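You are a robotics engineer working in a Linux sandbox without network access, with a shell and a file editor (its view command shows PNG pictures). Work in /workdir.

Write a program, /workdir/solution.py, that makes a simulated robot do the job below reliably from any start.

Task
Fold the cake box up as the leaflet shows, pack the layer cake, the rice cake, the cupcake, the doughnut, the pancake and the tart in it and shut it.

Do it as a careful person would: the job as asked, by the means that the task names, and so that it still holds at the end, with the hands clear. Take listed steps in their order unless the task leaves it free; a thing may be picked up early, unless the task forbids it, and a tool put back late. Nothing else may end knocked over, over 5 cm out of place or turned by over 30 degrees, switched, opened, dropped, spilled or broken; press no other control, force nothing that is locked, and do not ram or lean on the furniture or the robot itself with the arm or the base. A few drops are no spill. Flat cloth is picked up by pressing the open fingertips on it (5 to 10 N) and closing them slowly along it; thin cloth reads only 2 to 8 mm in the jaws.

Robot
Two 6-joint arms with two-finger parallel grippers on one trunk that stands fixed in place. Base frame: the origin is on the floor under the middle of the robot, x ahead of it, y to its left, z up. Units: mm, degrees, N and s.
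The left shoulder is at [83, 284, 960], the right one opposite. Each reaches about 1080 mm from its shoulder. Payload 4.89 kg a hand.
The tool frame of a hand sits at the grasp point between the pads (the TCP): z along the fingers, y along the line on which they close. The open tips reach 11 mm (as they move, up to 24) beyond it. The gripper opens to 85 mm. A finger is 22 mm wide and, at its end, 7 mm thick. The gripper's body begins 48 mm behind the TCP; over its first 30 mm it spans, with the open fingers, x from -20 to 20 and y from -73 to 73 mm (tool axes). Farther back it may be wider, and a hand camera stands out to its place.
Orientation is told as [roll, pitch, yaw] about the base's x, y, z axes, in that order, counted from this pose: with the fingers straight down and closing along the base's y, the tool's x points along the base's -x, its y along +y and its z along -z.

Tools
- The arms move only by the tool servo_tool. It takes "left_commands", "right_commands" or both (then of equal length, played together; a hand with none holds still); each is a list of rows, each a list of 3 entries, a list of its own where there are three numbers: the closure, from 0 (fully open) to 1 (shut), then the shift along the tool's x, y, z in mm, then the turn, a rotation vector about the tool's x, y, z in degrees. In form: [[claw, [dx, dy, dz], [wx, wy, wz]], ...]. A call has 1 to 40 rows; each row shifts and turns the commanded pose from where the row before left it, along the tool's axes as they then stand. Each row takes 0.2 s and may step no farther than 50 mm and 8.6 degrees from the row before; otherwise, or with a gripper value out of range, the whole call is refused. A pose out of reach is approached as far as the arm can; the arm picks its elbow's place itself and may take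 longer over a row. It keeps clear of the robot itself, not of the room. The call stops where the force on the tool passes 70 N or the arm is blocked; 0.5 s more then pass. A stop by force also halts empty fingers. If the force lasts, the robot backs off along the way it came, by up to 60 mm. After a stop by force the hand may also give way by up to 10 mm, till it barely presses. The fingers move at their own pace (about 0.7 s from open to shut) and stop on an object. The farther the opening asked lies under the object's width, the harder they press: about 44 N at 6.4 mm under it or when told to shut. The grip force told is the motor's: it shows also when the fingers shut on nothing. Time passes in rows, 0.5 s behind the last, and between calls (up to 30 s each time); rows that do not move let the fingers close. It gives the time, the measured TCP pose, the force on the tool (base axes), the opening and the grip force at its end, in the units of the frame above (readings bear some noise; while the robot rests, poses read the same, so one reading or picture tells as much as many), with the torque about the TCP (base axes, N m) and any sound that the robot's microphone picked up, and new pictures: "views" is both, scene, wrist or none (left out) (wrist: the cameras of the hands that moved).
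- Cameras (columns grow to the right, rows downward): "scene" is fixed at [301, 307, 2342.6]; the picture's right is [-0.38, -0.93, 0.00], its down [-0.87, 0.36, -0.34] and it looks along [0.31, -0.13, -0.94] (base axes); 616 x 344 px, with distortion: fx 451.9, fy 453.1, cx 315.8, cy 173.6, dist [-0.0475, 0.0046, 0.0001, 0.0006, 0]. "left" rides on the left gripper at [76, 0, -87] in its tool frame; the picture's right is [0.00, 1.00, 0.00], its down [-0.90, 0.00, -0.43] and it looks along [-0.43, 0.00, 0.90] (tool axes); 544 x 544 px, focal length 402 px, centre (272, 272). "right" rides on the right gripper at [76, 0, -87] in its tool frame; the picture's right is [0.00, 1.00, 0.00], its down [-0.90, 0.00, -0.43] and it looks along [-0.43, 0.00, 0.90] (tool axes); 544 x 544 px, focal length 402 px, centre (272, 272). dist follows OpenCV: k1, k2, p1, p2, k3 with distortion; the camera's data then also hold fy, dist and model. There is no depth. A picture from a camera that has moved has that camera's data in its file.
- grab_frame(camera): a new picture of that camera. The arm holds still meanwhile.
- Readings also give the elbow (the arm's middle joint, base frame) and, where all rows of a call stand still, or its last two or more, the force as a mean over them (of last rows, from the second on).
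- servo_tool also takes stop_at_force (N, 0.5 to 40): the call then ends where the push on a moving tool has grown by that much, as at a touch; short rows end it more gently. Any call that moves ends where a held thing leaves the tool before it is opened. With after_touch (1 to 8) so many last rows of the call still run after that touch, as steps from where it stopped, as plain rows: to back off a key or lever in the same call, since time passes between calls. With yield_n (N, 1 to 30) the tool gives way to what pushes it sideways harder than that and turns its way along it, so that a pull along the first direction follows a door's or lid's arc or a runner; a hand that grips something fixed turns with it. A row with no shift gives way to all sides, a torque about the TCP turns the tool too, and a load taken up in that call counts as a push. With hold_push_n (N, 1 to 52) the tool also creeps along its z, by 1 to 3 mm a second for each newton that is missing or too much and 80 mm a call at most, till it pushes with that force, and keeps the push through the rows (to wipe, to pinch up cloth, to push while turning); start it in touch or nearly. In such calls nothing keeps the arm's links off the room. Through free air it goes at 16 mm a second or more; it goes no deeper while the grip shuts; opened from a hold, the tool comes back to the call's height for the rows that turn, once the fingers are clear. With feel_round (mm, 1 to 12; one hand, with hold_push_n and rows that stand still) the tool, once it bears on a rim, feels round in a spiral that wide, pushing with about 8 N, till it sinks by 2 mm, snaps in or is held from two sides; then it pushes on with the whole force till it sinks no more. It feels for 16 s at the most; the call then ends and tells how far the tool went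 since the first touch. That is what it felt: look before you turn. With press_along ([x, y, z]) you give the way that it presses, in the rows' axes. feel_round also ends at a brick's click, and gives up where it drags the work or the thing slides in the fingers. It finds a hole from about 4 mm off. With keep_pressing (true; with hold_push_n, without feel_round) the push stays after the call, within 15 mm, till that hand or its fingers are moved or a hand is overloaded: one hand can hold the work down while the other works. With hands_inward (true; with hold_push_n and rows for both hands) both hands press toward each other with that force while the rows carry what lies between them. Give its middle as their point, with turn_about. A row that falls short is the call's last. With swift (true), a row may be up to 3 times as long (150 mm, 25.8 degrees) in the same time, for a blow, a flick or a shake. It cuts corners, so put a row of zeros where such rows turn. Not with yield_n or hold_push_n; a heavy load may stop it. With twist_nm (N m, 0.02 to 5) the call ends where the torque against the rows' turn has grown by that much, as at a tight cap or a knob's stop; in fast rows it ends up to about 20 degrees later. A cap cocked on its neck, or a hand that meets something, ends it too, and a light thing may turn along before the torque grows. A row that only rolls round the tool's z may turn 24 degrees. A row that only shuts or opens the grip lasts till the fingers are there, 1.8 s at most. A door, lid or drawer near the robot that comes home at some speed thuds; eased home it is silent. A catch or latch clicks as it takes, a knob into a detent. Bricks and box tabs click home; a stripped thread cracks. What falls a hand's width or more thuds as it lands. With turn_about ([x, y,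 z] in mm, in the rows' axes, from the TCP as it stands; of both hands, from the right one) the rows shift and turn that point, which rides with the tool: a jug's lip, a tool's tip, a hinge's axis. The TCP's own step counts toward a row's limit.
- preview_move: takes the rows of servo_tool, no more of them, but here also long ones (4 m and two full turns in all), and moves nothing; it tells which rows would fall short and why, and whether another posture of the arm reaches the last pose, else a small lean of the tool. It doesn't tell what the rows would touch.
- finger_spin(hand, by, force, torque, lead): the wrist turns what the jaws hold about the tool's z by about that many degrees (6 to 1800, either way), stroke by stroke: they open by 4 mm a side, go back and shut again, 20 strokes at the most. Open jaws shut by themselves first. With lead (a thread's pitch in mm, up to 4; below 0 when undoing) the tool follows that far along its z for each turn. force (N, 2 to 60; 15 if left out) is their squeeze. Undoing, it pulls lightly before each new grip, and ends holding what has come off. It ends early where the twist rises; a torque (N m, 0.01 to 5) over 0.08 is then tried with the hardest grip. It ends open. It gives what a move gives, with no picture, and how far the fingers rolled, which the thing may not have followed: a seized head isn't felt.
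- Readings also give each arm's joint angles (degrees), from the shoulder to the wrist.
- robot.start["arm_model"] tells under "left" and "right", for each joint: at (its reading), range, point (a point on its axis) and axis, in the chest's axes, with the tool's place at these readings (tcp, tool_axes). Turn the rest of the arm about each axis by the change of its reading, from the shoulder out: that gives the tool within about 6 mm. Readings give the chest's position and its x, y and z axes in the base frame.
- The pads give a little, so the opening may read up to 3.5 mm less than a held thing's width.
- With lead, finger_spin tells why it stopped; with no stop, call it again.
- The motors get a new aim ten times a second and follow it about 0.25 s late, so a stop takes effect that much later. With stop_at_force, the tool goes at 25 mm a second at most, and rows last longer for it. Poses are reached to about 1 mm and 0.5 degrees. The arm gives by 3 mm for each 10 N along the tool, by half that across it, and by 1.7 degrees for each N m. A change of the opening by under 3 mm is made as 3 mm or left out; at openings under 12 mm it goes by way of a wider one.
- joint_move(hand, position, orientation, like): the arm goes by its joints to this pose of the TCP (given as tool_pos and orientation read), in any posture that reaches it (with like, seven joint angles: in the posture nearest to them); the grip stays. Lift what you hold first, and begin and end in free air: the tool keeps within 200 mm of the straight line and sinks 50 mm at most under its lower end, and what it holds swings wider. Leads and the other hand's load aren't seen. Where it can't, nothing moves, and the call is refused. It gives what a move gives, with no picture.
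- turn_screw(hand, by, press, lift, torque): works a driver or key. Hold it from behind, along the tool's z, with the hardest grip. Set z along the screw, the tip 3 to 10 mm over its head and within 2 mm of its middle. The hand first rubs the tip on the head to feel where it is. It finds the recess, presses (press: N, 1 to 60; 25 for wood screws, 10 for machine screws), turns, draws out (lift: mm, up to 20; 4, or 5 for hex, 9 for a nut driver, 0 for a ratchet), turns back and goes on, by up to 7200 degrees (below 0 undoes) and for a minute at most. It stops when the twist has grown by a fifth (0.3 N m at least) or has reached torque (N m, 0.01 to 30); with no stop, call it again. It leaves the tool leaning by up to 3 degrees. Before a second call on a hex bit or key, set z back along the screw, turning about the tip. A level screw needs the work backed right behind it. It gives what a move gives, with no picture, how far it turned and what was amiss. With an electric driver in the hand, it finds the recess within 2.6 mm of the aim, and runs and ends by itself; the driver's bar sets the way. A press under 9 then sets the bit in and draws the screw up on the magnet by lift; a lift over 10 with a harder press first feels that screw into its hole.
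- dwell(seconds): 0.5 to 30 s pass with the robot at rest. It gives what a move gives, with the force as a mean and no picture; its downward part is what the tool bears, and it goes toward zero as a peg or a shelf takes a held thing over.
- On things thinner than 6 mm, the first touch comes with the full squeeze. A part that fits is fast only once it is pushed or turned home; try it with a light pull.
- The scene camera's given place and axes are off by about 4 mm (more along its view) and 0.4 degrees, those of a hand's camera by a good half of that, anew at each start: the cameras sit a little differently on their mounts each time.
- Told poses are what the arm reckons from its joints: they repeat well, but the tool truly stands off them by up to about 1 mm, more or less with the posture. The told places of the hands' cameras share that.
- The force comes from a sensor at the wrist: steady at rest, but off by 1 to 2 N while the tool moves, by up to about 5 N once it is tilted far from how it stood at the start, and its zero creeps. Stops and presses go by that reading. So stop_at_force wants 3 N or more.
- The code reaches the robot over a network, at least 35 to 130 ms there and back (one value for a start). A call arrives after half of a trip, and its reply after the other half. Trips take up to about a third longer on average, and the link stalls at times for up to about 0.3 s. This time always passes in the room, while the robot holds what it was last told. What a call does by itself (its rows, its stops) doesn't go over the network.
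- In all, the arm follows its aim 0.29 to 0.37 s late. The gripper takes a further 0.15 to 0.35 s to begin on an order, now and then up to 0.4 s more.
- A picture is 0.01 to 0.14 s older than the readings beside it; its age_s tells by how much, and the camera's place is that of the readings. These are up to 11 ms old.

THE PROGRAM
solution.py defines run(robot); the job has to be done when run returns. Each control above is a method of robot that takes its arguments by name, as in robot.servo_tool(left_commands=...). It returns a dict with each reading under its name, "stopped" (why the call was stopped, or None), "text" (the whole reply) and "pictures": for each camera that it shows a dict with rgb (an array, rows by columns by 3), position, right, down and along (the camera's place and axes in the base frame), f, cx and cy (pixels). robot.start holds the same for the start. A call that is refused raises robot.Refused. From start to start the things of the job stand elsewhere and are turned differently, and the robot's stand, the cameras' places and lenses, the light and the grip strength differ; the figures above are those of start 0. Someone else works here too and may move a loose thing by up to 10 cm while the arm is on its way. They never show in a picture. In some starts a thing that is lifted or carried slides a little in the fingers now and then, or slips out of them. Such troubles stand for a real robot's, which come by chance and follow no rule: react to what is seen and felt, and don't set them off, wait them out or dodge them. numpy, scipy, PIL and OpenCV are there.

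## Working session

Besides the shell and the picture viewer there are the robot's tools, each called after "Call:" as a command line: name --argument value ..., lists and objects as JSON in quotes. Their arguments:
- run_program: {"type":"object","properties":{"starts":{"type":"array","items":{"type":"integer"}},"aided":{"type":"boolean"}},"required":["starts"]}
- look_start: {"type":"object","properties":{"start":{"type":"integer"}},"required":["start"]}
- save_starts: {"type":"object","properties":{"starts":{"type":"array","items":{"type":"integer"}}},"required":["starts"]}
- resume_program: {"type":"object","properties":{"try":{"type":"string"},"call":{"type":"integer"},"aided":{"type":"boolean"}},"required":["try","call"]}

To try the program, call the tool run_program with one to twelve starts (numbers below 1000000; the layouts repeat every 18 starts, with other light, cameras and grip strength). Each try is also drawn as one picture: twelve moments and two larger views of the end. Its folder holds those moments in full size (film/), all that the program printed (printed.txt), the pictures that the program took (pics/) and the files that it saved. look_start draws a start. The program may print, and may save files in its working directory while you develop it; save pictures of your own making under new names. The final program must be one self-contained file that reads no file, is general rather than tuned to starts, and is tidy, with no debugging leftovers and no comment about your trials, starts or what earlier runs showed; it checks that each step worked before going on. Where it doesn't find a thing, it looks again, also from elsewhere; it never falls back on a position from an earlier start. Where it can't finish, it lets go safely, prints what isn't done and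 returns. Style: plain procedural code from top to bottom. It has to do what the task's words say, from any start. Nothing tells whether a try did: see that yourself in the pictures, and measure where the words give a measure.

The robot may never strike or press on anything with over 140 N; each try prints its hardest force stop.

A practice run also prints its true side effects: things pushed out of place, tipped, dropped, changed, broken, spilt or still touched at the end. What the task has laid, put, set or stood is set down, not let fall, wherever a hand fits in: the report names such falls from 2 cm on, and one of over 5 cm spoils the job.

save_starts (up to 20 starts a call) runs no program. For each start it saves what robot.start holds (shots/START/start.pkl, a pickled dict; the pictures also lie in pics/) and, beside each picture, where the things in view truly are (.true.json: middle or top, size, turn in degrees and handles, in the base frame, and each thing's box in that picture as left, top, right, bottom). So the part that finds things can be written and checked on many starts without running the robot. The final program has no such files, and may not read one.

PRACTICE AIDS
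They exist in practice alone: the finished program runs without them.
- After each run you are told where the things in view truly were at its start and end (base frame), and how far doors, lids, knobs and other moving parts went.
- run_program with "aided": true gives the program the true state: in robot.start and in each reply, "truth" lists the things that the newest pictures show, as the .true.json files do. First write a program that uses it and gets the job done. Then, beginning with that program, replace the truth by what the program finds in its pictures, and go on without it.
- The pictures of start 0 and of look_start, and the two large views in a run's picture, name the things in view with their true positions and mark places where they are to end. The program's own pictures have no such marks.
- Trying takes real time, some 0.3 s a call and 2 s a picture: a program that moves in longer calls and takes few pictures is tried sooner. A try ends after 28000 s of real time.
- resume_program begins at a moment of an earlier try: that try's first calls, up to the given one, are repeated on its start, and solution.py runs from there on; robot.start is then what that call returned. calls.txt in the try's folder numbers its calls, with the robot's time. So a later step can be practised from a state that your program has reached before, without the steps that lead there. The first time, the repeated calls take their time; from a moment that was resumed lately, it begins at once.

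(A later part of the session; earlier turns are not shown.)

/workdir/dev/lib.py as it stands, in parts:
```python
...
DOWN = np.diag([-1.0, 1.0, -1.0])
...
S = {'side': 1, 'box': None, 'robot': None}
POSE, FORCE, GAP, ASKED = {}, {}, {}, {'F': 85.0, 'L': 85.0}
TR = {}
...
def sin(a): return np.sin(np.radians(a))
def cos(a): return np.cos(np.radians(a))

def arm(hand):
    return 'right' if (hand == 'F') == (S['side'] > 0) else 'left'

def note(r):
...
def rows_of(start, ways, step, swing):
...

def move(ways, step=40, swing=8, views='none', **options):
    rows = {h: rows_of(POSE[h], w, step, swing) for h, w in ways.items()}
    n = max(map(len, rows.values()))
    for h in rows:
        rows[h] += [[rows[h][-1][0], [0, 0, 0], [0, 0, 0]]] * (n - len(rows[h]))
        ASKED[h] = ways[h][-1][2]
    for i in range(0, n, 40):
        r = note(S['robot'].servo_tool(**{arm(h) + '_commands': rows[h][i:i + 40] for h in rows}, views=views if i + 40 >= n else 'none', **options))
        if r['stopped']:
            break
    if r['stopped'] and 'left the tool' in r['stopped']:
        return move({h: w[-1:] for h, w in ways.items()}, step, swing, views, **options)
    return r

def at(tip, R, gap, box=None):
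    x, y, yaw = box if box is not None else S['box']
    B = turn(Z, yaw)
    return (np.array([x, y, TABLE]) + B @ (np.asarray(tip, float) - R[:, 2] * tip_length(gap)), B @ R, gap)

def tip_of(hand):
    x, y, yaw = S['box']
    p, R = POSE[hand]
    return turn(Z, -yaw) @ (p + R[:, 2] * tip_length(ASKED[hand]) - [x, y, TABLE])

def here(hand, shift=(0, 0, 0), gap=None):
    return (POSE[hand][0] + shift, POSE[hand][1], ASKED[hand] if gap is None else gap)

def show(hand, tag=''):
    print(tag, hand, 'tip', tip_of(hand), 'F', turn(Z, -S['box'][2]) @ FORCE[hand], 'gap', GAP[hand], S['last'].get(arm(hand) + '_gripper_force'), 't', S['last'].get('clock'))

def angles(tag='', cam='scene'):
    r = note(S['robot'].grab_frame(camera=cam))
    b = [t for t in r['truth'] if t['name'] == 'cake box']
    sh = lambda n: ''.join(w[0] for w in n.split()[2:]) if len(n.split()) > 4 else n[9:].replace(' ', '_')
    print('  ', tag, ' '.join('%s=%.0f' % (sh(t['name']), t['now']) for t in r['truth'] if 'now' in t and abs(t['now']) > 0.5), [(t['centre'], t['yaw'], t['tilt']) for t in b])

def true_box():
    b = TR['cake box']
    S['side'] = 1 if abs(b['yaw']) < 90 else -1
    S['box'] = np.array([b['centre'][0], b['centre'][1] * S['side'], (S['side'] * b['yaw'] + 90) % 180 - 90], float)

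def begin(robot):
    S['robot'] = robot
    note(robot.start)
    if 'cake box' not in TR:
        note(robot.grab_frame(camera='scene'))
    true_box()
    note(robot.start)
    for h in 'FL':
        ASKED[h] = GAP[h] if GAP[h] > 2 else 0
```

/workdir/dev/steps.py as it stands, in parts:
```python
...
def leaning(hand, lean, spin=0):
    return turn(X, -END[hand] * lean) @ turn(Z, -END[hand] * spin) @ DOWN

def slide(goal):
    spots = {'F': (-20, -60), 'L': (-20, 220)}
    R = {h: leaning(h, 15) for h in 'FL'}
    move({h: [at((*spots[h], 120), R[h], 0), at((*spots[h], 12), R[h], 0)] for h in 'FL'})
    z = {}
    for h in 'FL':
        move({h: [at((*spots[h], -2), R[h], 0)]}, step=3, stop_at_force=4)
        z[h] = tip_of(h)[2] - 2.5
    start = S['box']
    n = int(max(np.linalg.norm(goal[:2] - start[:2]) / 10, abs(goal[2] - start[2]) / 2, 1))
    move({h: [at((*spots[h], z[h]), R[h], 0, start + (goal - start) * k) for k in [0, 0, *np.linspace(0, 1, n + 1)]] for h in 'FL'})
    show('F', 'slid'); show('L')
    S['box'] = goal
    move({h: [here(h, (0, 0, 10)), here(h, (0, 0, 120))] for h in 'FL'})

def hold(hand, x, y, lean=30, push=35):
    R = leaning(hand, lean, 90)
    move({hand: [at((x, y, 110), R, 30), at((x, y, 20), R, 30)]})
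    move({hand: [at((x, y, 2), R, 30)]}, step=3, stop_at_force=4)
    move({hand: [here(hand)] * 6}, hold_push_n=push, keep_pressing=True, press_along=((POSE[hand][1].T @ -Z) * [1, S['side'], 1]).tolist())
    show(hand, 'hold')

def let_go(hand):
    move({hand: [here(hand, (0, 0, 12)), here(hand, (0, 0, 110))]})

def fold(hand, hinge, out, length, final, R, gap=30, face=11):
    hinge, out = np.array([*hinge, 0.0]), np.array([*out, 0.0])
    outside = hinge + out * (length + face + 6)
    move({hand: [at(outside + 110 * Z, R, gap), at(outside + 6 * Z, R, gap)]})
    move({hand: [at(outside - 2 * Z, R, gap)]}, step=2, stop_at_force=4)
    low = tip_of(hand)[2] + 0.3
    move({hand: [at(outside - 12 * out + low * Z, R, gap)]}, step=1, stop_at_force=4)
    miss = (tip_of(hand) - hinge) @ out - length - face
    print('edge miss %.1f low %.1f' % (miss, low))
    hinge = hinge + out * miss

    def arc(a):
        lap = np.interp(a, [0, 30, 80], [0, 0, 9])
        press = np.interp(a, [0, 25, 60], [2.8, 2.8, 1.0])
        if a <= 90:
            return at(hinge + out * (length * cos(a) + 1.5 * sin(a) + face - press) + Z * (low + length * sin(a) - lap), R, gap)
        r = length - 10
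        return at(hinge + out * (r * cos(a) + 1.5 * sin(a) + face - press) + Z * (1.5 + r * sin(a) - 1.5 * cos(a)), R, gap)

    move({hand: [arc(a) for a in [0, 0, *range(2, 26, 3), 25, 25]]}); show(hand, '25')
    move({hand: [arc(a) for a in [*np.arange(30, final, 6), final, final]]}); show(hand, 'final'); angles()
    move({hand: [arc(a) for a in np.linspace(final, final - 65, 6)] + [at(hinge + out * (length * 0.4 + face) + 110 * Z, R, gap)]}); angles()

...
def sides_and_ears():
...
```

```bash
cd /workdir
python3 - <<'EOF'
s=open('dev/lib.py').read()
s=s.replace("POSE, FORCE, GAP, ASKED = {}, {}, {},","POSE, AIM, FORCE, GAP, ASKED = {}, {}, {}, {},")
a=s.index('def move(');b=s.index('def at(')
s=s[:a]+'''def move(ways, step=40, swing=8, views='none', **options):
    rows = {h: rows_of(AIM[h], w, step, swing) for h, w in ways.items()}
    n = max(map(len, rows.values()))
    for h in rows:
        rows[h] += [[rows[h][-1][0], [0, 0, 0], [0, 0, 0]]] * (n - len(rows[h]))
        ASKED[h] = ways[h][-1][2]
    if 'press_along' in options:
        options['press_along'] = ((AIM[next(iter(ways))][1].T @ options['press_along']) * [1, S['side'], 1]).tolist()
    for i in range(0, n, 40):
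        r = note(S['robot'].servo_tool(**{arm(h) + '_commands': rows[h][i:i + 40] for h in rows}, views=views if i + 40 >= n else 'none', **options))
        short = r['stopped'] or 'out of reach' in r['text']
        if short:
            break
    for h in ways:
        AIM[h] = ways[h][-1][:2]
        if short:
            AIM[h] = POSE[h]
        elif 'hold_push_n' in options:
            AIM[h] = (POSE[h][0] - FORCE[h] / 2.7, AIM[h][1])
        elif np.linalg.norm(FORCE[h]) < 2.0 and np.linalg.norm(AIM[h][0] - POSE[h][0]) > 1.5:
            AIM[h] = POSE[h]
    if r['stopped'] and 'left the tool' in r['stopped']:
        return move({h: w[-1:] for h, w in ways.items()}, step, swing, views, **options)
    return r

'''+s[b:]
s=s.replace("return (POSE[hand][0] + shift, POSE[hand][1],","return (AIM[hand][0] + shift, AIM[hand][1],")
s=s.replace("        ASKED[h] = GAP[h] if GAP[h] > 2 else 0","        ASKED[h] = GAP[h] if GAP[h] > 2 else 0\n        AIM[h] = (POSE[h][0] - FORCE[h] / 2.7 * (np.linalg.norm(FORCE[h]) > 3), POSE[h][1])")
open('dev/lib.py','w').write(s)
s=open('dev/steps.py').read()
s=s.replace("z[h] = tip_of(h)[2] - 2.5","z[h] = tip_of(h)[2] - 7")
s=s.replace("    show('F', 'slid'); show('L')\n    S['box'] = goal\n","    S['box'] = goal\n    show('F', 'slid'); show('L')\n")
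s=s.replace("press_along=((POSE[hand][1].T @ -Z) * [1, S['side'], 1]).tolist())","press_along=-Z)").replace("push=35","push=40")
s=s.replace("here(h, (0, 0, 10)), here(h, (0, 0, 120))","here(h, (0, 0, 15)), here(h, (0, 0, 100))").replace("here(hand, (0, 0, 12)), here(hand, (0, 0, 110))","here(hand, (0, 0, 25)), here(hand, (0, 0, 110))")
s=s.replace("press = np.interp(a, [0, 25, 60], [2.8, 2.8, 1.0])","press = np.interp(a, [0, 25, 60], [6.5, 6.5, 1.0])")
s=s.replace("    move({hand: [arc(a) for a in [0, 0, *range(2, 26, 3), 25, 25]]}); show(hand, '25')","    move({hand: [arc(0)] * 3}); show(hand, 'pre')\n    move({hand: [arc(a) for a in [*range(2, 26, 3), 25, 25]]}); show(hand, '25')")
open('dev/steps.py','w').write(s)
EOF
cat dev/lib.py dev/steps.py > solution.py; cat >> solution.py <<'EOF'

def run(robot):
    begin(robot)
    slide(np.array([705., 15, 0])); angles('slid')
    true_box()
    move({'F': [at((0, -200, 120), DOWN, 0)]})
    sides_and_ears()
    angles('end')
EOF
```

```text
(no output)
```

Call:
run_program --starts '[0]' --aided true

```text
start 0: the program ran to its end; ended at 123 s after 58 calls; force stops 0; side effects: none; picture: runs/012_start0/film.png
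truly, at the start (base frame, mm): cake box middle [842.0, 8.0, 741.0], turned 17.0 degrees; layer cake middle [879.0, 631.0, 765.0], turned 155.0 degrees; cake box inside top [841.0, 10.0, 743.0], turned 17.0 degrees; rice cake middle [758.0, -331.0, 765.0], turned -52.0 degrees; cupcake middle [831.0, 561.0, 767.0], turned 143.0 degrees; doughnut middle [833.0, -290.0, 760.0], turned -64.0 degrees; pancake middle [782.0, 491.0, 761.0], turned 158.0 degrees; tart middle [908.0, -250.0, 761.0], turned -49.0 degrees; cake box lid flap middle [751.0, 297.0, 741.0], turned to 0.0 degrees (shut 90.0, open 0.0); cake box left lid wing middle [674.0, 175.0, 741.0], turned to 0.0 degrees (shut 90.0, open 0.0); cake box lid middle [780.0, 205.0, 741.0], turned to 0.0 degrees (shut 90.0, open 0.0); leaf board middle [831.0, 561.0, 745.0], turned 148.0 degrees; cake box right lid wing middle [885.0, 241.0, 741.0], turned to 0.0 degrees (shut 90.0, open 0.0); cake box left back ear middle [695.0, 72.0, 741.0], turned to 0.0 degrees (shut 90.0, open 0.0); cake box back wall middle [810.0, 109.0, 741.0], turned to -0.0 degrees (shut 90.0, open 0.0)
truly, at the end (base frame, mm): cake box middle [739.0, 16.0, 742.0], turned 6.0 degrees; layer cake middle [879.0, 631.0, 765.0], turned 155.0 degrees; rice cake middle [758.0, -331.0, 765.0], turned -52.0 degrees; cupcake middle [831.0, 561.0, 767.0], turned 143.0 degrees; doughnut middle [833.0, -290.0, 760.0], turned -64.0 degrees; pancake middle [782.0, 491.0, 761.0], turned 158.0 degrees; tart middle [908.0, -250.0, 761.0], turned -49.0 degrees; cake box left back ear middle [648.0, 93.0, 773.0], turned to 71.2 degrees (shut 90.0, open 0.0); cake box inner wall middle [757.0, -144.0, 742.0], turned to -0.0 degrees (shut 90.0,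 open 0.0); cake box back wall middle [728.0, 121.0, 741.0], turned to -0.0 degrees (shut 90.0, open 0.0); cake box left side middle [634.0, 4.0, 764.0], turned to 67.5 degrees (shut 90.0, open 0.0); cake box wall top middle [754.0, -117.0, 742.0], turned to -0.0 degrees (shut 90.0, open 0.0); cake box front wall middle [751.0, -90.0, 742.0], turned to 0.0 degrees (shut 90.0, open 0.0); cake box left lid wing middle [607.0, 212.0, 742.0], turned to 0.1 degrees (shut 90.0, open 0.0); cake box left front ear middle [669.0, -80.0, 774.0], turned to 71.4 degrees (shut 90.0, open 0.0); cake box lid middle [717.0, 221.0, 741.0], turned to 0.0 degrees (shut 90.0, open 0.0)
truly, parts that move: cake box lid flap turns from 90 (shut) to 0 (open) degrees: 0 at the start, 0 to 0 on the way, 0 at the end; cake box left lid wing turns from 90 (shut) to 0 (open) degrees: 0 at the start, 0 to 0.1 on the way, 0.1 at the end; cake box lid turns from 90 (shut) to 0 (open) degrees: 0 at the start, 0 to 0 on the way, 0 at the end; cake box right lid wing turns from 90 (shut) to 0 (open) degrees: 0 at the start, 0 to 0 on the way, 0 at the end; cake box left back ear turns from 90 (shut) to 0 (open) degrees: 0 at the start, 0 to 137.3 on the way, 71.2 at the end; cake box back wall turns from 90 (shut) to 0 (open) degrees: -0 at the start, -0 to -0 on the way, -0 at the end; cake box front wall turns from 90 (shut) to 0 (open) degrees: -0 at the start, -0 to -0 on the way, 0 at the end; cake box wall top turns from 90 (shut) to 0 (open) degrees: -0 at the start, -0 to -0 on the way, -0 at the end
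slid F tip [-16.9 -61.1   3.4] F [ 5.  -2.2 10.9] gap 0.0 34.7 t 12.5
 L tip [-17.3 220.1   3. ] F [ 5.6  0.2 14. ] gap 0.0 34.5 t 12.5
   slid  [([735.0, 15.0, 742.0], 6.0, 0)]
hold L tip [ 0.4 24.7  7.1] F [-6.2  0.9 40.3] gap 31.7 6.7 t 22.9
edge miss -1.1 low -2.1
pre F tip [-152.   -25.3   -2.7] F [-12.8  -2.9   1. ] gap 29.5 0.0 t 32.0
25 F tip [-147.6  -25.3   17.4] F [-10.2  -2.   -0.7] gap 29.5 0.1 t 34.7
final F tip [-78.9 -23.7  30.2] F [-2.8  1.   2.2] gap 29.9 0.1 t 39.4
    left_side=132 [([739.0, 16.0, 741.0], 6.0, 0)]
    left_side=68 [([739.0, 16.0, 741.0], 6.0, 0)]
   ! right hand out of reach, approached as far as the arm can: row 8 (row 8: joint 3 at its end (1 is at the shoulder); short by 31.0 mm and 0.0 degrees)
   ! right hand out of reach, approached as far as the arm can: row 26 (row 26: joint 3 at its end (1 is at the shoulder); short by 3.0 mm and 0.0 degrees)
edge miss -11.6 low 62.8
pre F tip [137.8 -24.6  62.9] F [0.9 0.1 0.7] gap 29.9 0.1 t 55.2
25 F tip [134.2 -24.7  82.8] F [ 0.6  0.5 -0.2] gap 29.9 0.2 t 57.9
final F tip [ 68.6 -24.5  28.2] F [0.8 0.1 0. ] gap 29.9 0.0 t 63.8
    left_side=68 [([739.0, 16.0, 741.0], 6.0, 0)]
    left_side=68 [([739.0, 16.0, 741.0], 6.0, 0)]
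ear F tip [ 62.1 -60.3  13.8] F [ 0.9 -0.7  0. ] gap 0.0 35.1 t 72.1
    left_side=68 [([739.0, 16.0, 741.0], 6.0, 0)]
    left_side=68 [([739.0, 16.0, 741.0], 6.0, 0)]
ear F tip [-62.2 -60.9  15.1] F [ 1.2 -0.4  0.5] gap 0.0 35.2 t 81.1
    left_side=68 [([739.0, 16.0, 741.0], 6.0, 0)]
    lfe=71 left_side=67 [([739.0, 16.0, 741.0], 6.0, 0)]
   ! stopped in row 3 (left hand): the held thing left the tool; the commanded pose is now the measured one
hold F tip [ 0.  -9.5  7.4] F [-7.5 -0.7 40.1] gap 32.0 7.3 t 97.7
ear L tip [61.3 61.1 14.3] F [ 0.3 -0.3 -0.3] gap 0.0 34.8 t 105.3
    lfe=71 left_side=67 [([739.0, 16.0, 741.0], 6.0, 0)]
    lfe=71 left_side=67 [([739.0, 16.0, 741.0], 6.0, 0)]
ear L tip [-60.8  61.1  13.8] F [0.4 0.3 0.5] gap 0.0 35.3 t 114.6
    lbe=137 left_side=70 lfe=71 [([739.0, 16.0, 741.0], 6.0, 0)]
    lfe=71 lbe=71 left_side=68 [([739.0, 16.0, 741.0], 6.0, 0)]
   ! stopped in row 3 (right hand): the held thing left the tool; the commanded pose is now the measured one
   end lbe=71 left_side=68 lfe=71 [([739.0, 16.0, 742.0], 6.0, 0)]
```

```bash
cd /workdir; cat dev/lib.py dev/steps.py > solution.py; cat >> solution.py <<'EOF'

def run(robot):
    begin(robot)
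    ASKED['L'] = 30
    hinge, out, face, R, gap = np.array([-96.5, -25, 0]), -X, 11, DOWN, 30
    def arc(a):
        if a <= 90:
            return at(hinge + out * (48 * cos(a) + 1.5 * sin(a) + face) + Z * (48 * sin(a) - 9), R, gap)
        r = 38
        return at(hinge + out * (r * cos(a) + 1.5 * sin(a) + face) + Z * (1.5 + r * sin(a) - 1.5 * cos(a)), R, gap)
    move({'F': [at((-150, -25, 100), R, gap), arc(50)]})
    def cycle(final, wait):
        move({'F': [arc(a) for a in np.linspace(55, final, 8)]})
        if wait:
            note(robot.dwell(seconds=wait)); show('F', 'waited'); angles()
        move({'F': [arc(a) for a in np.linspace(final, 55, 8)]}); angles('rest after %d %d' % (final, wait))
    cycle(92, 20)
    cycle(135, 0)
    cycle(135, 0)
    cycle(135, 0)
    cycle(135, 5)
    cycle(135, 20)
    note(robot.dwell(seconds=30)); angles('later')
EOF
```

```text
(no output)
```

Call:
resume_program --try "runs/012_start0" --call 19 --aided true

```text
start 0: the program ran to its end; ended at 150 s after 27 calls; force stops 0; side effects: kuih box is still touched; picture: runs/013_start0/film.png
truly, at the start (base frame, mm): cake box middle [842.0, 8.0, 741.0], turned 17.0 degrees; layer cake middle [879.0, 631.0, 765.0], turned 155.0 degrees; cake box inside top [841.0, 10.0, 743.0], turned 17.0 degrees; rice cake middle [758.0, -331.0, 765.0], turned -52.0 degrees; cupcake middle [831.0, 561.0, 767.0], turned 143.0 degrees; doughnut middle [833.0, -290.0, 760.0], turned -64.0 degrees; pancake middle [782.0, 491.0, 761.0], turned 158.0 degrees; tart middle [908.0, -250.0, 761.0], turned -49.0 degrees; cake box lid flap middle [751.0, 297.0, 741.0], turned to 0.0 degrees (shut 90.0, open 0.0); cake box left lid wing middle [674.0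, 175.0, 741.0], turned to 0.0 degrees (shut 90.0, open 0.0); cake box lid middle [780.0, 205.0, 741.0], turned to 0.0 degrees (shut 90.0, open 0.0); leaf board middle [831.0, 561.0, 745.0], turned 148.0 degrees; cake box right lid wing middle [885.0, 241.0, 741.0], turned to 0.0 degrees (shut 90.0, open 0.0); cake box left back ear middle [695.0, 72.0, 741.0], turned to 0.0 degrees (shut 90.0, open 0.0); cake box back wall middle [810.0, 109.0, 741.0], turned to -0.0 degrees (shut 90.0, open 0.0)
truly, at the end (base frame, mm): cake box middle [740.0, 15.0, 741.0], turned 6.0 degrees; layer cake middle [879.0, 631.0, 765.0], turned 155.0 degrees; cake box inside top [739.0, 17.0, 743.0], turned 6.0 degrees; rice cake middle [758.0, -331.0, 765.0], turned -52.0 degrees; cupcake middle [831.0, 561.0, 767.0], turned 143.0 degrees; doughnut middle [833.0, -290.0, 760.0], turned -64.0 degrees; pancake middle [782.0, 491.0, 761.0], turned 158.0 degrees; tart middle [908.0, -250.0, 761.0], turned -49.0 degrees; cake box left side middle [639.0, 4.0, 765.0], turned to 78.4 degrees (shut 90.0, open 0.0); cake box back wall middle [728.0, 121.0, 742.0], turned to 0.0 degrees (shut 90.0, open 0.0); cake box left front ear middle [651.0, -102.0, 765.0], turned to 0.0 degrees (shut 90.0, open 0.0); cake box left back ear middle [627.0, 109.0, 765.0], turned to 0.0 degrees (shut 90.0, open 0.0); cake box right side middle [860.0, 29.0, 742.0], turned to 0.0 degrees (shut 90.0, open 0.0); cake box right back ear middle [848.0, 133.0, 742.0], turned to 0.0 degrees (shut 90.0, open 0.0); cake box front wall middle [751.0, -90.0, 742.0], turned to 0.0 degrees (shut 90.0, open 0.0); cake box wall top middle [754.0, -117.0, 742.0], turned to -0.0 degrees (shut 90.0, open 0.0)
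truly, parts that move: cake box lid flap turns from 90 (shut) to 0 (open) degrees: 0 at the start, 0 to 0 on the way, 0 at the end; cake box left lid wing turns from 90 (shut) to 0 (open) degrees: 0 at the start, 0 to 0.1 on the way, 0.1 at the end; cake box lid turns from 90 (shut) to 0 (open) degrees: 0 at the start, 0 to 0 on the way, -0 at the end; cake box right lid wing turns from 90 (shut) to 0 (open) degrees: 0 at the start, 0 to 0 on the way, 0 at the end; cake box left back ear turns from 90 (shut) to 0 (open) degrees: 0 at the start, 0 to 0 on the way, 0 at the end; cake box back wall turns from 90 (shut) to 0 (open) degrees: -0 at the start, -0 to -0 on the way, 0 at the end; cake box front wall turns from 90 (shut) to 0 (open) degrees: -0 at the start, -0 to -0 on the way, 0 at the end; cake box wall top turns from 90 (shut) to 0 (open) degrees: -0 at the start, -0 to -0 on the way, -0 at the end
waited F tip [-107.9  -24.7   40. ] F [-0.7 -0.   0. ] gap 29.9 0.0 t 66.2
    left_side=91 [([739.0, 16.0, 741.0], 6.0, 0)]
   rest after 92 20 left_side=68 [([739.0, 16.0, 741.0], 6.0, 0)]
   rest after 135 0 left_side=72 [([739.0, 16.0, 741.0], 6.0, 0)]
   rest after 135 0 left_side=74 [([739.0, 16.0, 741.0], 6.0, 0)]
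   rest after 135 0 left_side=75 [([739.0, 16.0, 741.0], 6.0, 0)]
waited F tip [-82.3 -24.8  30.4] F [-2.4  0.5  1.8] gap 29.9 1.0 t 90.9
    left_side=132 [([739.0, 16.0, 741.0], 6.0, 0)]
   rest after 135 5 left_side=78 [([739.0, 16.0, 741.0], 6.0, 0)]
waited F tip [-82.2 -25.3  30.2] F [-0.9  0.9  1.7] gap 29.9 0.7 t 116.4
    left_side=132 [([740.0, 16.0, 741.0], 6.0, 0)]
   rest after 135 20 left_side=78 [([740.0, 16.0, 741.0], 6.0, 0)]
   later left_side=78 [([740.0, 15.0, 741.0], 6.0, 0)]
```

```bash
cd /workdir
python3 - <<'EOF'
s=open('dev/steps.py').read()
a=s.index('def fold(');
s=s[:a]+'''def find_edge(hand, edge, out, R, gap, face):
    outside = edge + out * (face + 6)
    move({hand: [at(outside + 70 * Z, R, gap), at(outside + 8 * Z, R, gap)]})
    move({hand: [at(outside - 2 * Z, R, gap)]}, step=2, stop_at_force=4)
    low = tip_of(hand)[2] + 0.3
    move({hand: [at(outside - 12 * out + low * Z, R, gap)]}, step=1, stop_at_force=4)
    miss = (tip_of(hand) - edge) @ out - face
    print('edge miss %.1f low %.1f' % (miss, low))
    return miss, low

def fold(hand, hinge, out, length, final, R, gap=0, face=11, wait=5):
    hinge, out = np.array([*hinge, 0.0]), np.array([*out, 0.0])
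    miss, low = find_edge(hand, hinge + out * length, out, R, gap, face)
    hinge = hinge + out * miss
    heel = 7 * abs(R[2, 1])

    def arc(a):
        lap = np.interp(a, [0, 30, 80], [0, 0, 9])
        press = np.interp(a, [0, 25, 60, 90], [6.5, 6.5, 2.5, 2.5])
        if a <= 90:
            return at(hinge + out * (length * cos(a) + 1.5 * sin(a) + face - press) + Z * (low + length * sin(a) - lap), R, gap)
        r = length - 10
        return at(hinge + out * (r * cos(a) + 1.5 * sin(a) + face - press) + Z * (heel + 0.5 + r * sin(a) - 1.5 * cos(a)), R, gap)

    move({hand: [arc(a) for a in [0, 0, 0, *range(2, 26, 3), 25, 25]]}); show(hand, '25')
    move({hand: [arc(a) for a in [*np.arange(30, final, 6), final]]})
    note(S['robot'].dwell(seconds=wait)); show(hand, 'final'); angles()
    move({hand: [arc(a) for a in np.linspace(final, final * 0.5, 6)] + [at(hinge + out * (length * 0.4 + face) + 70 * Z, R, gap)]}); angles()

def fold_ear(hand, sx, sy, final):
    def spot(a, z=14, off=0):
        d = np.array([-sx * sin(a), sy * cos(a), 0])
        n = np.array([sx * cos(a), sy * sin(a), 0])
        reach = max(11 * abs(n[0]) + 7 * abs(n[1]), 8 * abs(n[0]) + 13 * abs(n[1]))
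        return at(np.array([sx * 96.5, sy * 78.2, z]) + 36 * d + (1.5 + reach + off) * n, leaning(hand, np.interp(a, [0, 60], [12, 0])), 0)
    move({hand: [spot(0, 75, 20), spot(0, 14, 20)]})
    move({hand: [spot(a) for a in [*range(0, final, 10), final, final]]}); angles()
    move({hand: [spot(a) for a in np.linspace(final, 65, 6)] + [spot(65, 75)]}); angles()

def sides_and_ears():
    hold('L', 0, 25)
    for sx in (-1, 1):
        fold('F', (sx * 96.5, -30), (sx, 0), 48.2, 138, leaning('F', 20 if sx > 0 else 0))
    for sx in (1, -1):
        fold_ear('F', sx, -1, 158)
    let_go('L')
    move({'L': [at((0, 200, 120), DOWN, 0)]})
    hold('F', 0, -10)
    for sx in (1, -1):
        fold_ear('L', sx, 1, 158)
    let_go('F')
    move({'F': [at((0, -200, 120), DOWN, 0)]})

def chain(a1, a23, d):
    way = lambda a: np.array([0, -cos(a), sin(a)])
    return np.array([0, -81.5, 1.5]) + 48 * way(a1) + 7 * way(a1 + a23 / 2) + d * way(a1 + a23) + 1.5 * way(a1 + a23 - 90)

def straddle(y, z, gap, lean):
    return at(np.array([0, y + gap / 2 * cos(lean), z + gap / 2 * sin(lean)]), leaning('F', lean), gap)

def raise_front():
    hold('L', 0, 25)
    miss, low = find_edge('F', np.array([0, -183.0, 0]), -Y, DOWN, 0, 7)
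    def arc(a1, a23, press, lap):
        if a1 + a23 <= 90:
            return at(chain(a1, a23, 46.5) + Y * (press - 7 - miss) + Z * (low - lap), DOWN, 0)
        return at(chain(a1, a23, 46.5 - lap) + Y * (press - 7 - miss), DOWN, 0)
    move({'F': [arc(0, a, 6.5, 0) for a in [0, 0, 0, *range(2, 33, 3), 32, 32]]}); show('F', '32'); angles()
    move({'F': [arc(a, 32 + a / 3, 6.5 - a / 7, a / 9) for a in range(3, 46, 3)]}); show('F', '45'); angles()
    move({'F': [arc(a, 32 + a / 3, 0, 5 + (a - 45) / 3) for a in range(48, 91, 3)]}); show('F', '90'); angles()

def roll_front():
    move({'F': [straddle(-62 - g, 68, g, 0) for g in (5, 10, 15, 20, 25, 30, 35)]}); show('F', 'open'); angles()
    for y, z, gap, lean in ((-88, 44, 35, 35), (-84.5, 36, 35, 35), (-84.5, 30, 35, 10), (-84, 20, 22, 0), (-83.5, 18, 15, 0), (-83, 18, 10, 0)):
        move({'F': [straddle(y, z, gap, lean)] * 3}, step=4, swing=4); show('F', (y, z, gap, lean)); angles()
'''
open('dev/steps.py','w').write(s)
EOF
cat dev/lib.py dev/steps.py > solution.py; cat >> solution.py <<'EOF'

def run(robot):
    begin(robot)
    slide(np.array([705., 15, 0])); angles('slid')
    true_box()
    slide(np.array([705., 15, 0])); angles('slid')
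    true_box()
    move({'F': [at((0, -200, 120), DOWN, 0)]})
    sides_and_ears()
    angles('end')
    true_box()
    raise_front()
    roll_front()
    move({'F': [straddle(-90, 18, 30, 0)] * 4}); angles('open')
    move({'F': [straddle(-90, 80, 30, 0)]}, views='both'); angles('up')
EOF
```

```text
(no output)
```

Call:
run_program --starts '[0]' --aided true

```text
start 0: the program ran to its end; ended at 180 s after 94 calls; force stops 0; side effects: kuih box is still touched; picture: runs/014_start0/film.png
truly, at the start (base frame, mm): cake box middle [842.0, 8.0, 741.0], turned 17.0 degrees; layer cake middle [879.0, 631.0, 765.0], turned 155.0 degrees; cake box inside top [841.0, 10.0, 743.0], turned 17.0 degrees; rice cake middle [758.0, -331.0, 765.0], turned -52.0 degrees; cupcake middle [831.0, 561.0, 767.0], turned 143.0 degrees; doughnut middle [833.0, -290.0, 760.0], turned -64.0 degrees; pancake middle [782.0, 491.0, 761.0], turned 158.0 degrees; tart middle [908.0, -250.0, 761.0], turned -49.0 degrees; cake box lid flap middle [751.0, 297.0, 741.0], turned to 0.0 degrees (shut 90.0, open 0.0); cake box left lid wing middle [674.0, 175.0, 741.0], turned to 0.0 degrees (shut 90.0, open 0.0); cake box lid middle [780.0, 205.0, 741.0], turned to 0.0 degrees (shut 90.0, open 0.0); leaf board middle [831.0, 561.0, 745.0], turned 148.0 degrees; cake box right lid wing middle [885.0, 241.0, 741.0], turned to 0.0 degrees (shut 90.0, open 0.0); cake box left back ear middle [695.0, 72.0, 741.0], turned to 0.0 degrees (shut 90.0, open 0.0); cake box back wall middle [810.0, 109.0, 741.0], turned to -0.0 degrees (shut 90.0, open 0.0)
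truly, at the end (base frame, mm): cake box middle [724.0, 17.0, 741.0], turned 3.0 degrees; layer cake middle [879.0, 631.0, 765.0], turned 155.0 degrees; cake box inside top [724.0, 18.0, 743.0], turned 3.0 degrees; cupcake middle [831.0, 561.0, 767.0], turned 143.0 degrees; doughnut middle [833.0, -290.0, 760.0], turned -64.0 degrees; pancake middle [782.0, 491.0, 761.0], turned 158.0 degrees; tart middle [908.0, -250.0, 761.0], turned -49.0 degrees; cake box back wall middle [718.0, 122.0, 742.0], turned to 0.0 degrees (shut 90.0, open 0.0); cake box left back ear middle [642.0, 94.0, 772.0], turned to 83.7 degrees (shut 90.0, open 0.0); cake box left front ear middle [653.0, -70.0, 772.0], turned to 81.6 degrees (shut 90.0, open 0.0); cake box front wall middle [729.0, -89.0, 742.0], turned to 0.0 degrees (shut 90.0, open 0.0); cake box left side middle [621.0, 11.0, 765.0], turned to 74.2 degrees (shut 90.0, open 0.0); cake box wall top middle [731.0, -116.0, 742.0], turned to 3.4 degrees (shut 90.0, open 0.0); cake box right side middle [844.0, 23.0, 743.0], turned to 3.2 degrees (shut 90.0, open 0.0); cake box inner wall middle [732.0, -143.0, 743.0], turned to -1.5 degrees (shut 90.0, open 0.0); cake box right back ear middle [838.0, 128.0, 743.0], turned to 0.0 degrees (shut 90.0, open 0.0)
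truly, parts that move: cake box lid flap turns from 90 (shut) to 0 (open) degrees: 0 at the start, 0 to 0 on the way, 0 at the end; cake box left lid wing turns from 90 (shut) to 0 (open) degrees: 0 at the start, 0 to 0.1 on the way, 0.1 at the end; cake box lid turns from 90 (shut) to 0 (open) degrees: 0 at the start, -0.1 to 0 on the way, -0 at the end; cake box right lid wing turns from 90 (shut) to 0 (open) degrees: 0 at the start, 0 to 0 on the way, 0 at the end; cake box left back ear turns from 90 (shut) to 0 (open) degrees: 0 at the start, -3.3 to 159.4 on the way, 83.7 at the end; cake box back wall turns from 90 (shut) to 0 (open) degrees: -0 at the start, -0 to 0.1 on the way, 0 at the end; cake box front wall turns from 90 (shut) to 0 (open) degrees: -0 at the start, -0 to 4.5 on the way, 0 at the end; cake box wall top turns from 90 (shut) to 0 (open) degrees: -0 at the start, -0 to 12.7 on the way, 3.4 at the end
   lfe=82 left_side=76 right_side=3 [([722.0, 16.0, 741.0], 3.0, 0)]
    lbe=159 left_side=74 lfe=82 right_side=3 [([723.0, 17.0, 741.0], 3.0, 0)]
    lbe=84 lfe=82 left_side=74 right_side=3 [([723.0, 17.0, 741.0], 3.0, 0)]
   ! stopped in row 3 (right hand): the held thing left the tool; the commanded pose is now the measured one
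   end lbe=84 left_side=74 lfe=82 [([723.0, 16.0, 742.0], 3.0, 0)]
hold L tip [ 0.5 25.8  7.5] F [-5.2  2.5 40.1] gap 31.7 6.4 t 143.3
edge miss -2.1 low 0.7
32 F tip [   0.7 -179.9   28.3] F [  1.4 -11.8   2.5] gap 0.0 35.0 t 154.4
    inner_wall=12 wall_top=13 front_wall=4 lbe=84 left_side=74 lfe=82 right_side=3 [([723.0, 17.0, 741.0], 3.0, 0)]
45 F tip [  -0.4 -122.6   82.9] F [ 0.   0.  -0.2] gap 0.0 35.4 t 158.2
    lbe=84 wall_top=3 left_side=74 inner_wall=-2 lfe=82 right_side=3 [([723.0, 17.0, 741.0], 3.0, 0)]
90 F tip [ -0.2 -59.8  68.9] F [ 0.   0.  -0.4] gap 0.0 35.1 t 162.0
    lbe=84 lfe=82 left_side=74 wall_top=3 right_side=3 inner_wall=-2 [([723.0, 17.0, 741.0], 3.0, 0)]
open F tip [  0.3 -79.   67.7] F [0.8 0.8 0.2] gap 34.9 0.0 t 164.3
    lbe=84 lfe=82 left_side=74 inner_wall=-2 right_side=3 [([723.0, 17.0, 741.0], 3.0, 0)]
(-88, 44, 35, 35) F tip [  0.1 -73.7  53.7] F [-1.3 -0.9 -0.7] gap 34.9 0.1 t 167.3
    wall_top=3 lfe=82 lbe=84 inner_wall=-2 left_side=74 right_side=3 [([724.0, 17.0, 741.0], 3.0, 0)]
(-84.5, 36, 35, 35) F tip [ -0.4 -70.3  45.2] F [-1.3 -0.6 -1.1] gap 34.9 0.1 t 169.1
    wall_top=3 lfe=82 lbe=84 inner_wall=-2 left_side=74 right_side=3 [([724.0, 17.0, 741.0], 3.0, 0)]
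(-84.5, 30, 35, 10) F tip [ -0.4 -67.   32.3] F [ 0.1 -0.  -0.3] gap 34.9 0.0 t 171.8
    lfe=82 lbe=84 inner_wall=-2 left_side=74 right_side=3 [([724.0, 17.0, 741.0], 3.0, 0)]
(-84, 20, 22, 0) F tip [  0.2 -72.6  19.6] F [ 0.1 -0.1  0.2] gap 21.6 0.1 t 173.6
    wall_top=3 lfe=82 lbe=84 inner_wall=-2 left_side=74 right_side=3 [([724.0, 17.0, 741.0], 3.0, 0)]
(-83.5, 18, 15, 0) F tip [  0.1 -76.5  17.1] F [ 0.9  0.5 -0.3] gap 14.8 0.0 t 175.1
    wall_top=3 lfe=82 lbe=84 inner_wall=-2 left_side=74 right_side=3 [([724.0, 17.0, 741.0], 3.0, 0)]
(-83, 18, 10, 0) F tip [  0.  -77.9  17.5] F [0.3 0.5 0.1] gap 9.7 0.0 t 176.5
    wall_top=3 lfe=82 lbe=84 inner_wall=-2 left_side=74 right_side=3 [([724.0, 17.0, 741.0], 3.0, 0)]
   open wall_top=3 lfe=82 lbe=84 inner_wall=-2 left_side=74 right_side=3 [([724.0, 17.0, 741.0], 3.0, 0)]
   up lbe=84 lfe=82 left_side=74 wall_top=3 right_side=3 inner_wall=-2 [([724.0, 17.0, 741.0], 3.0, 0)]
```

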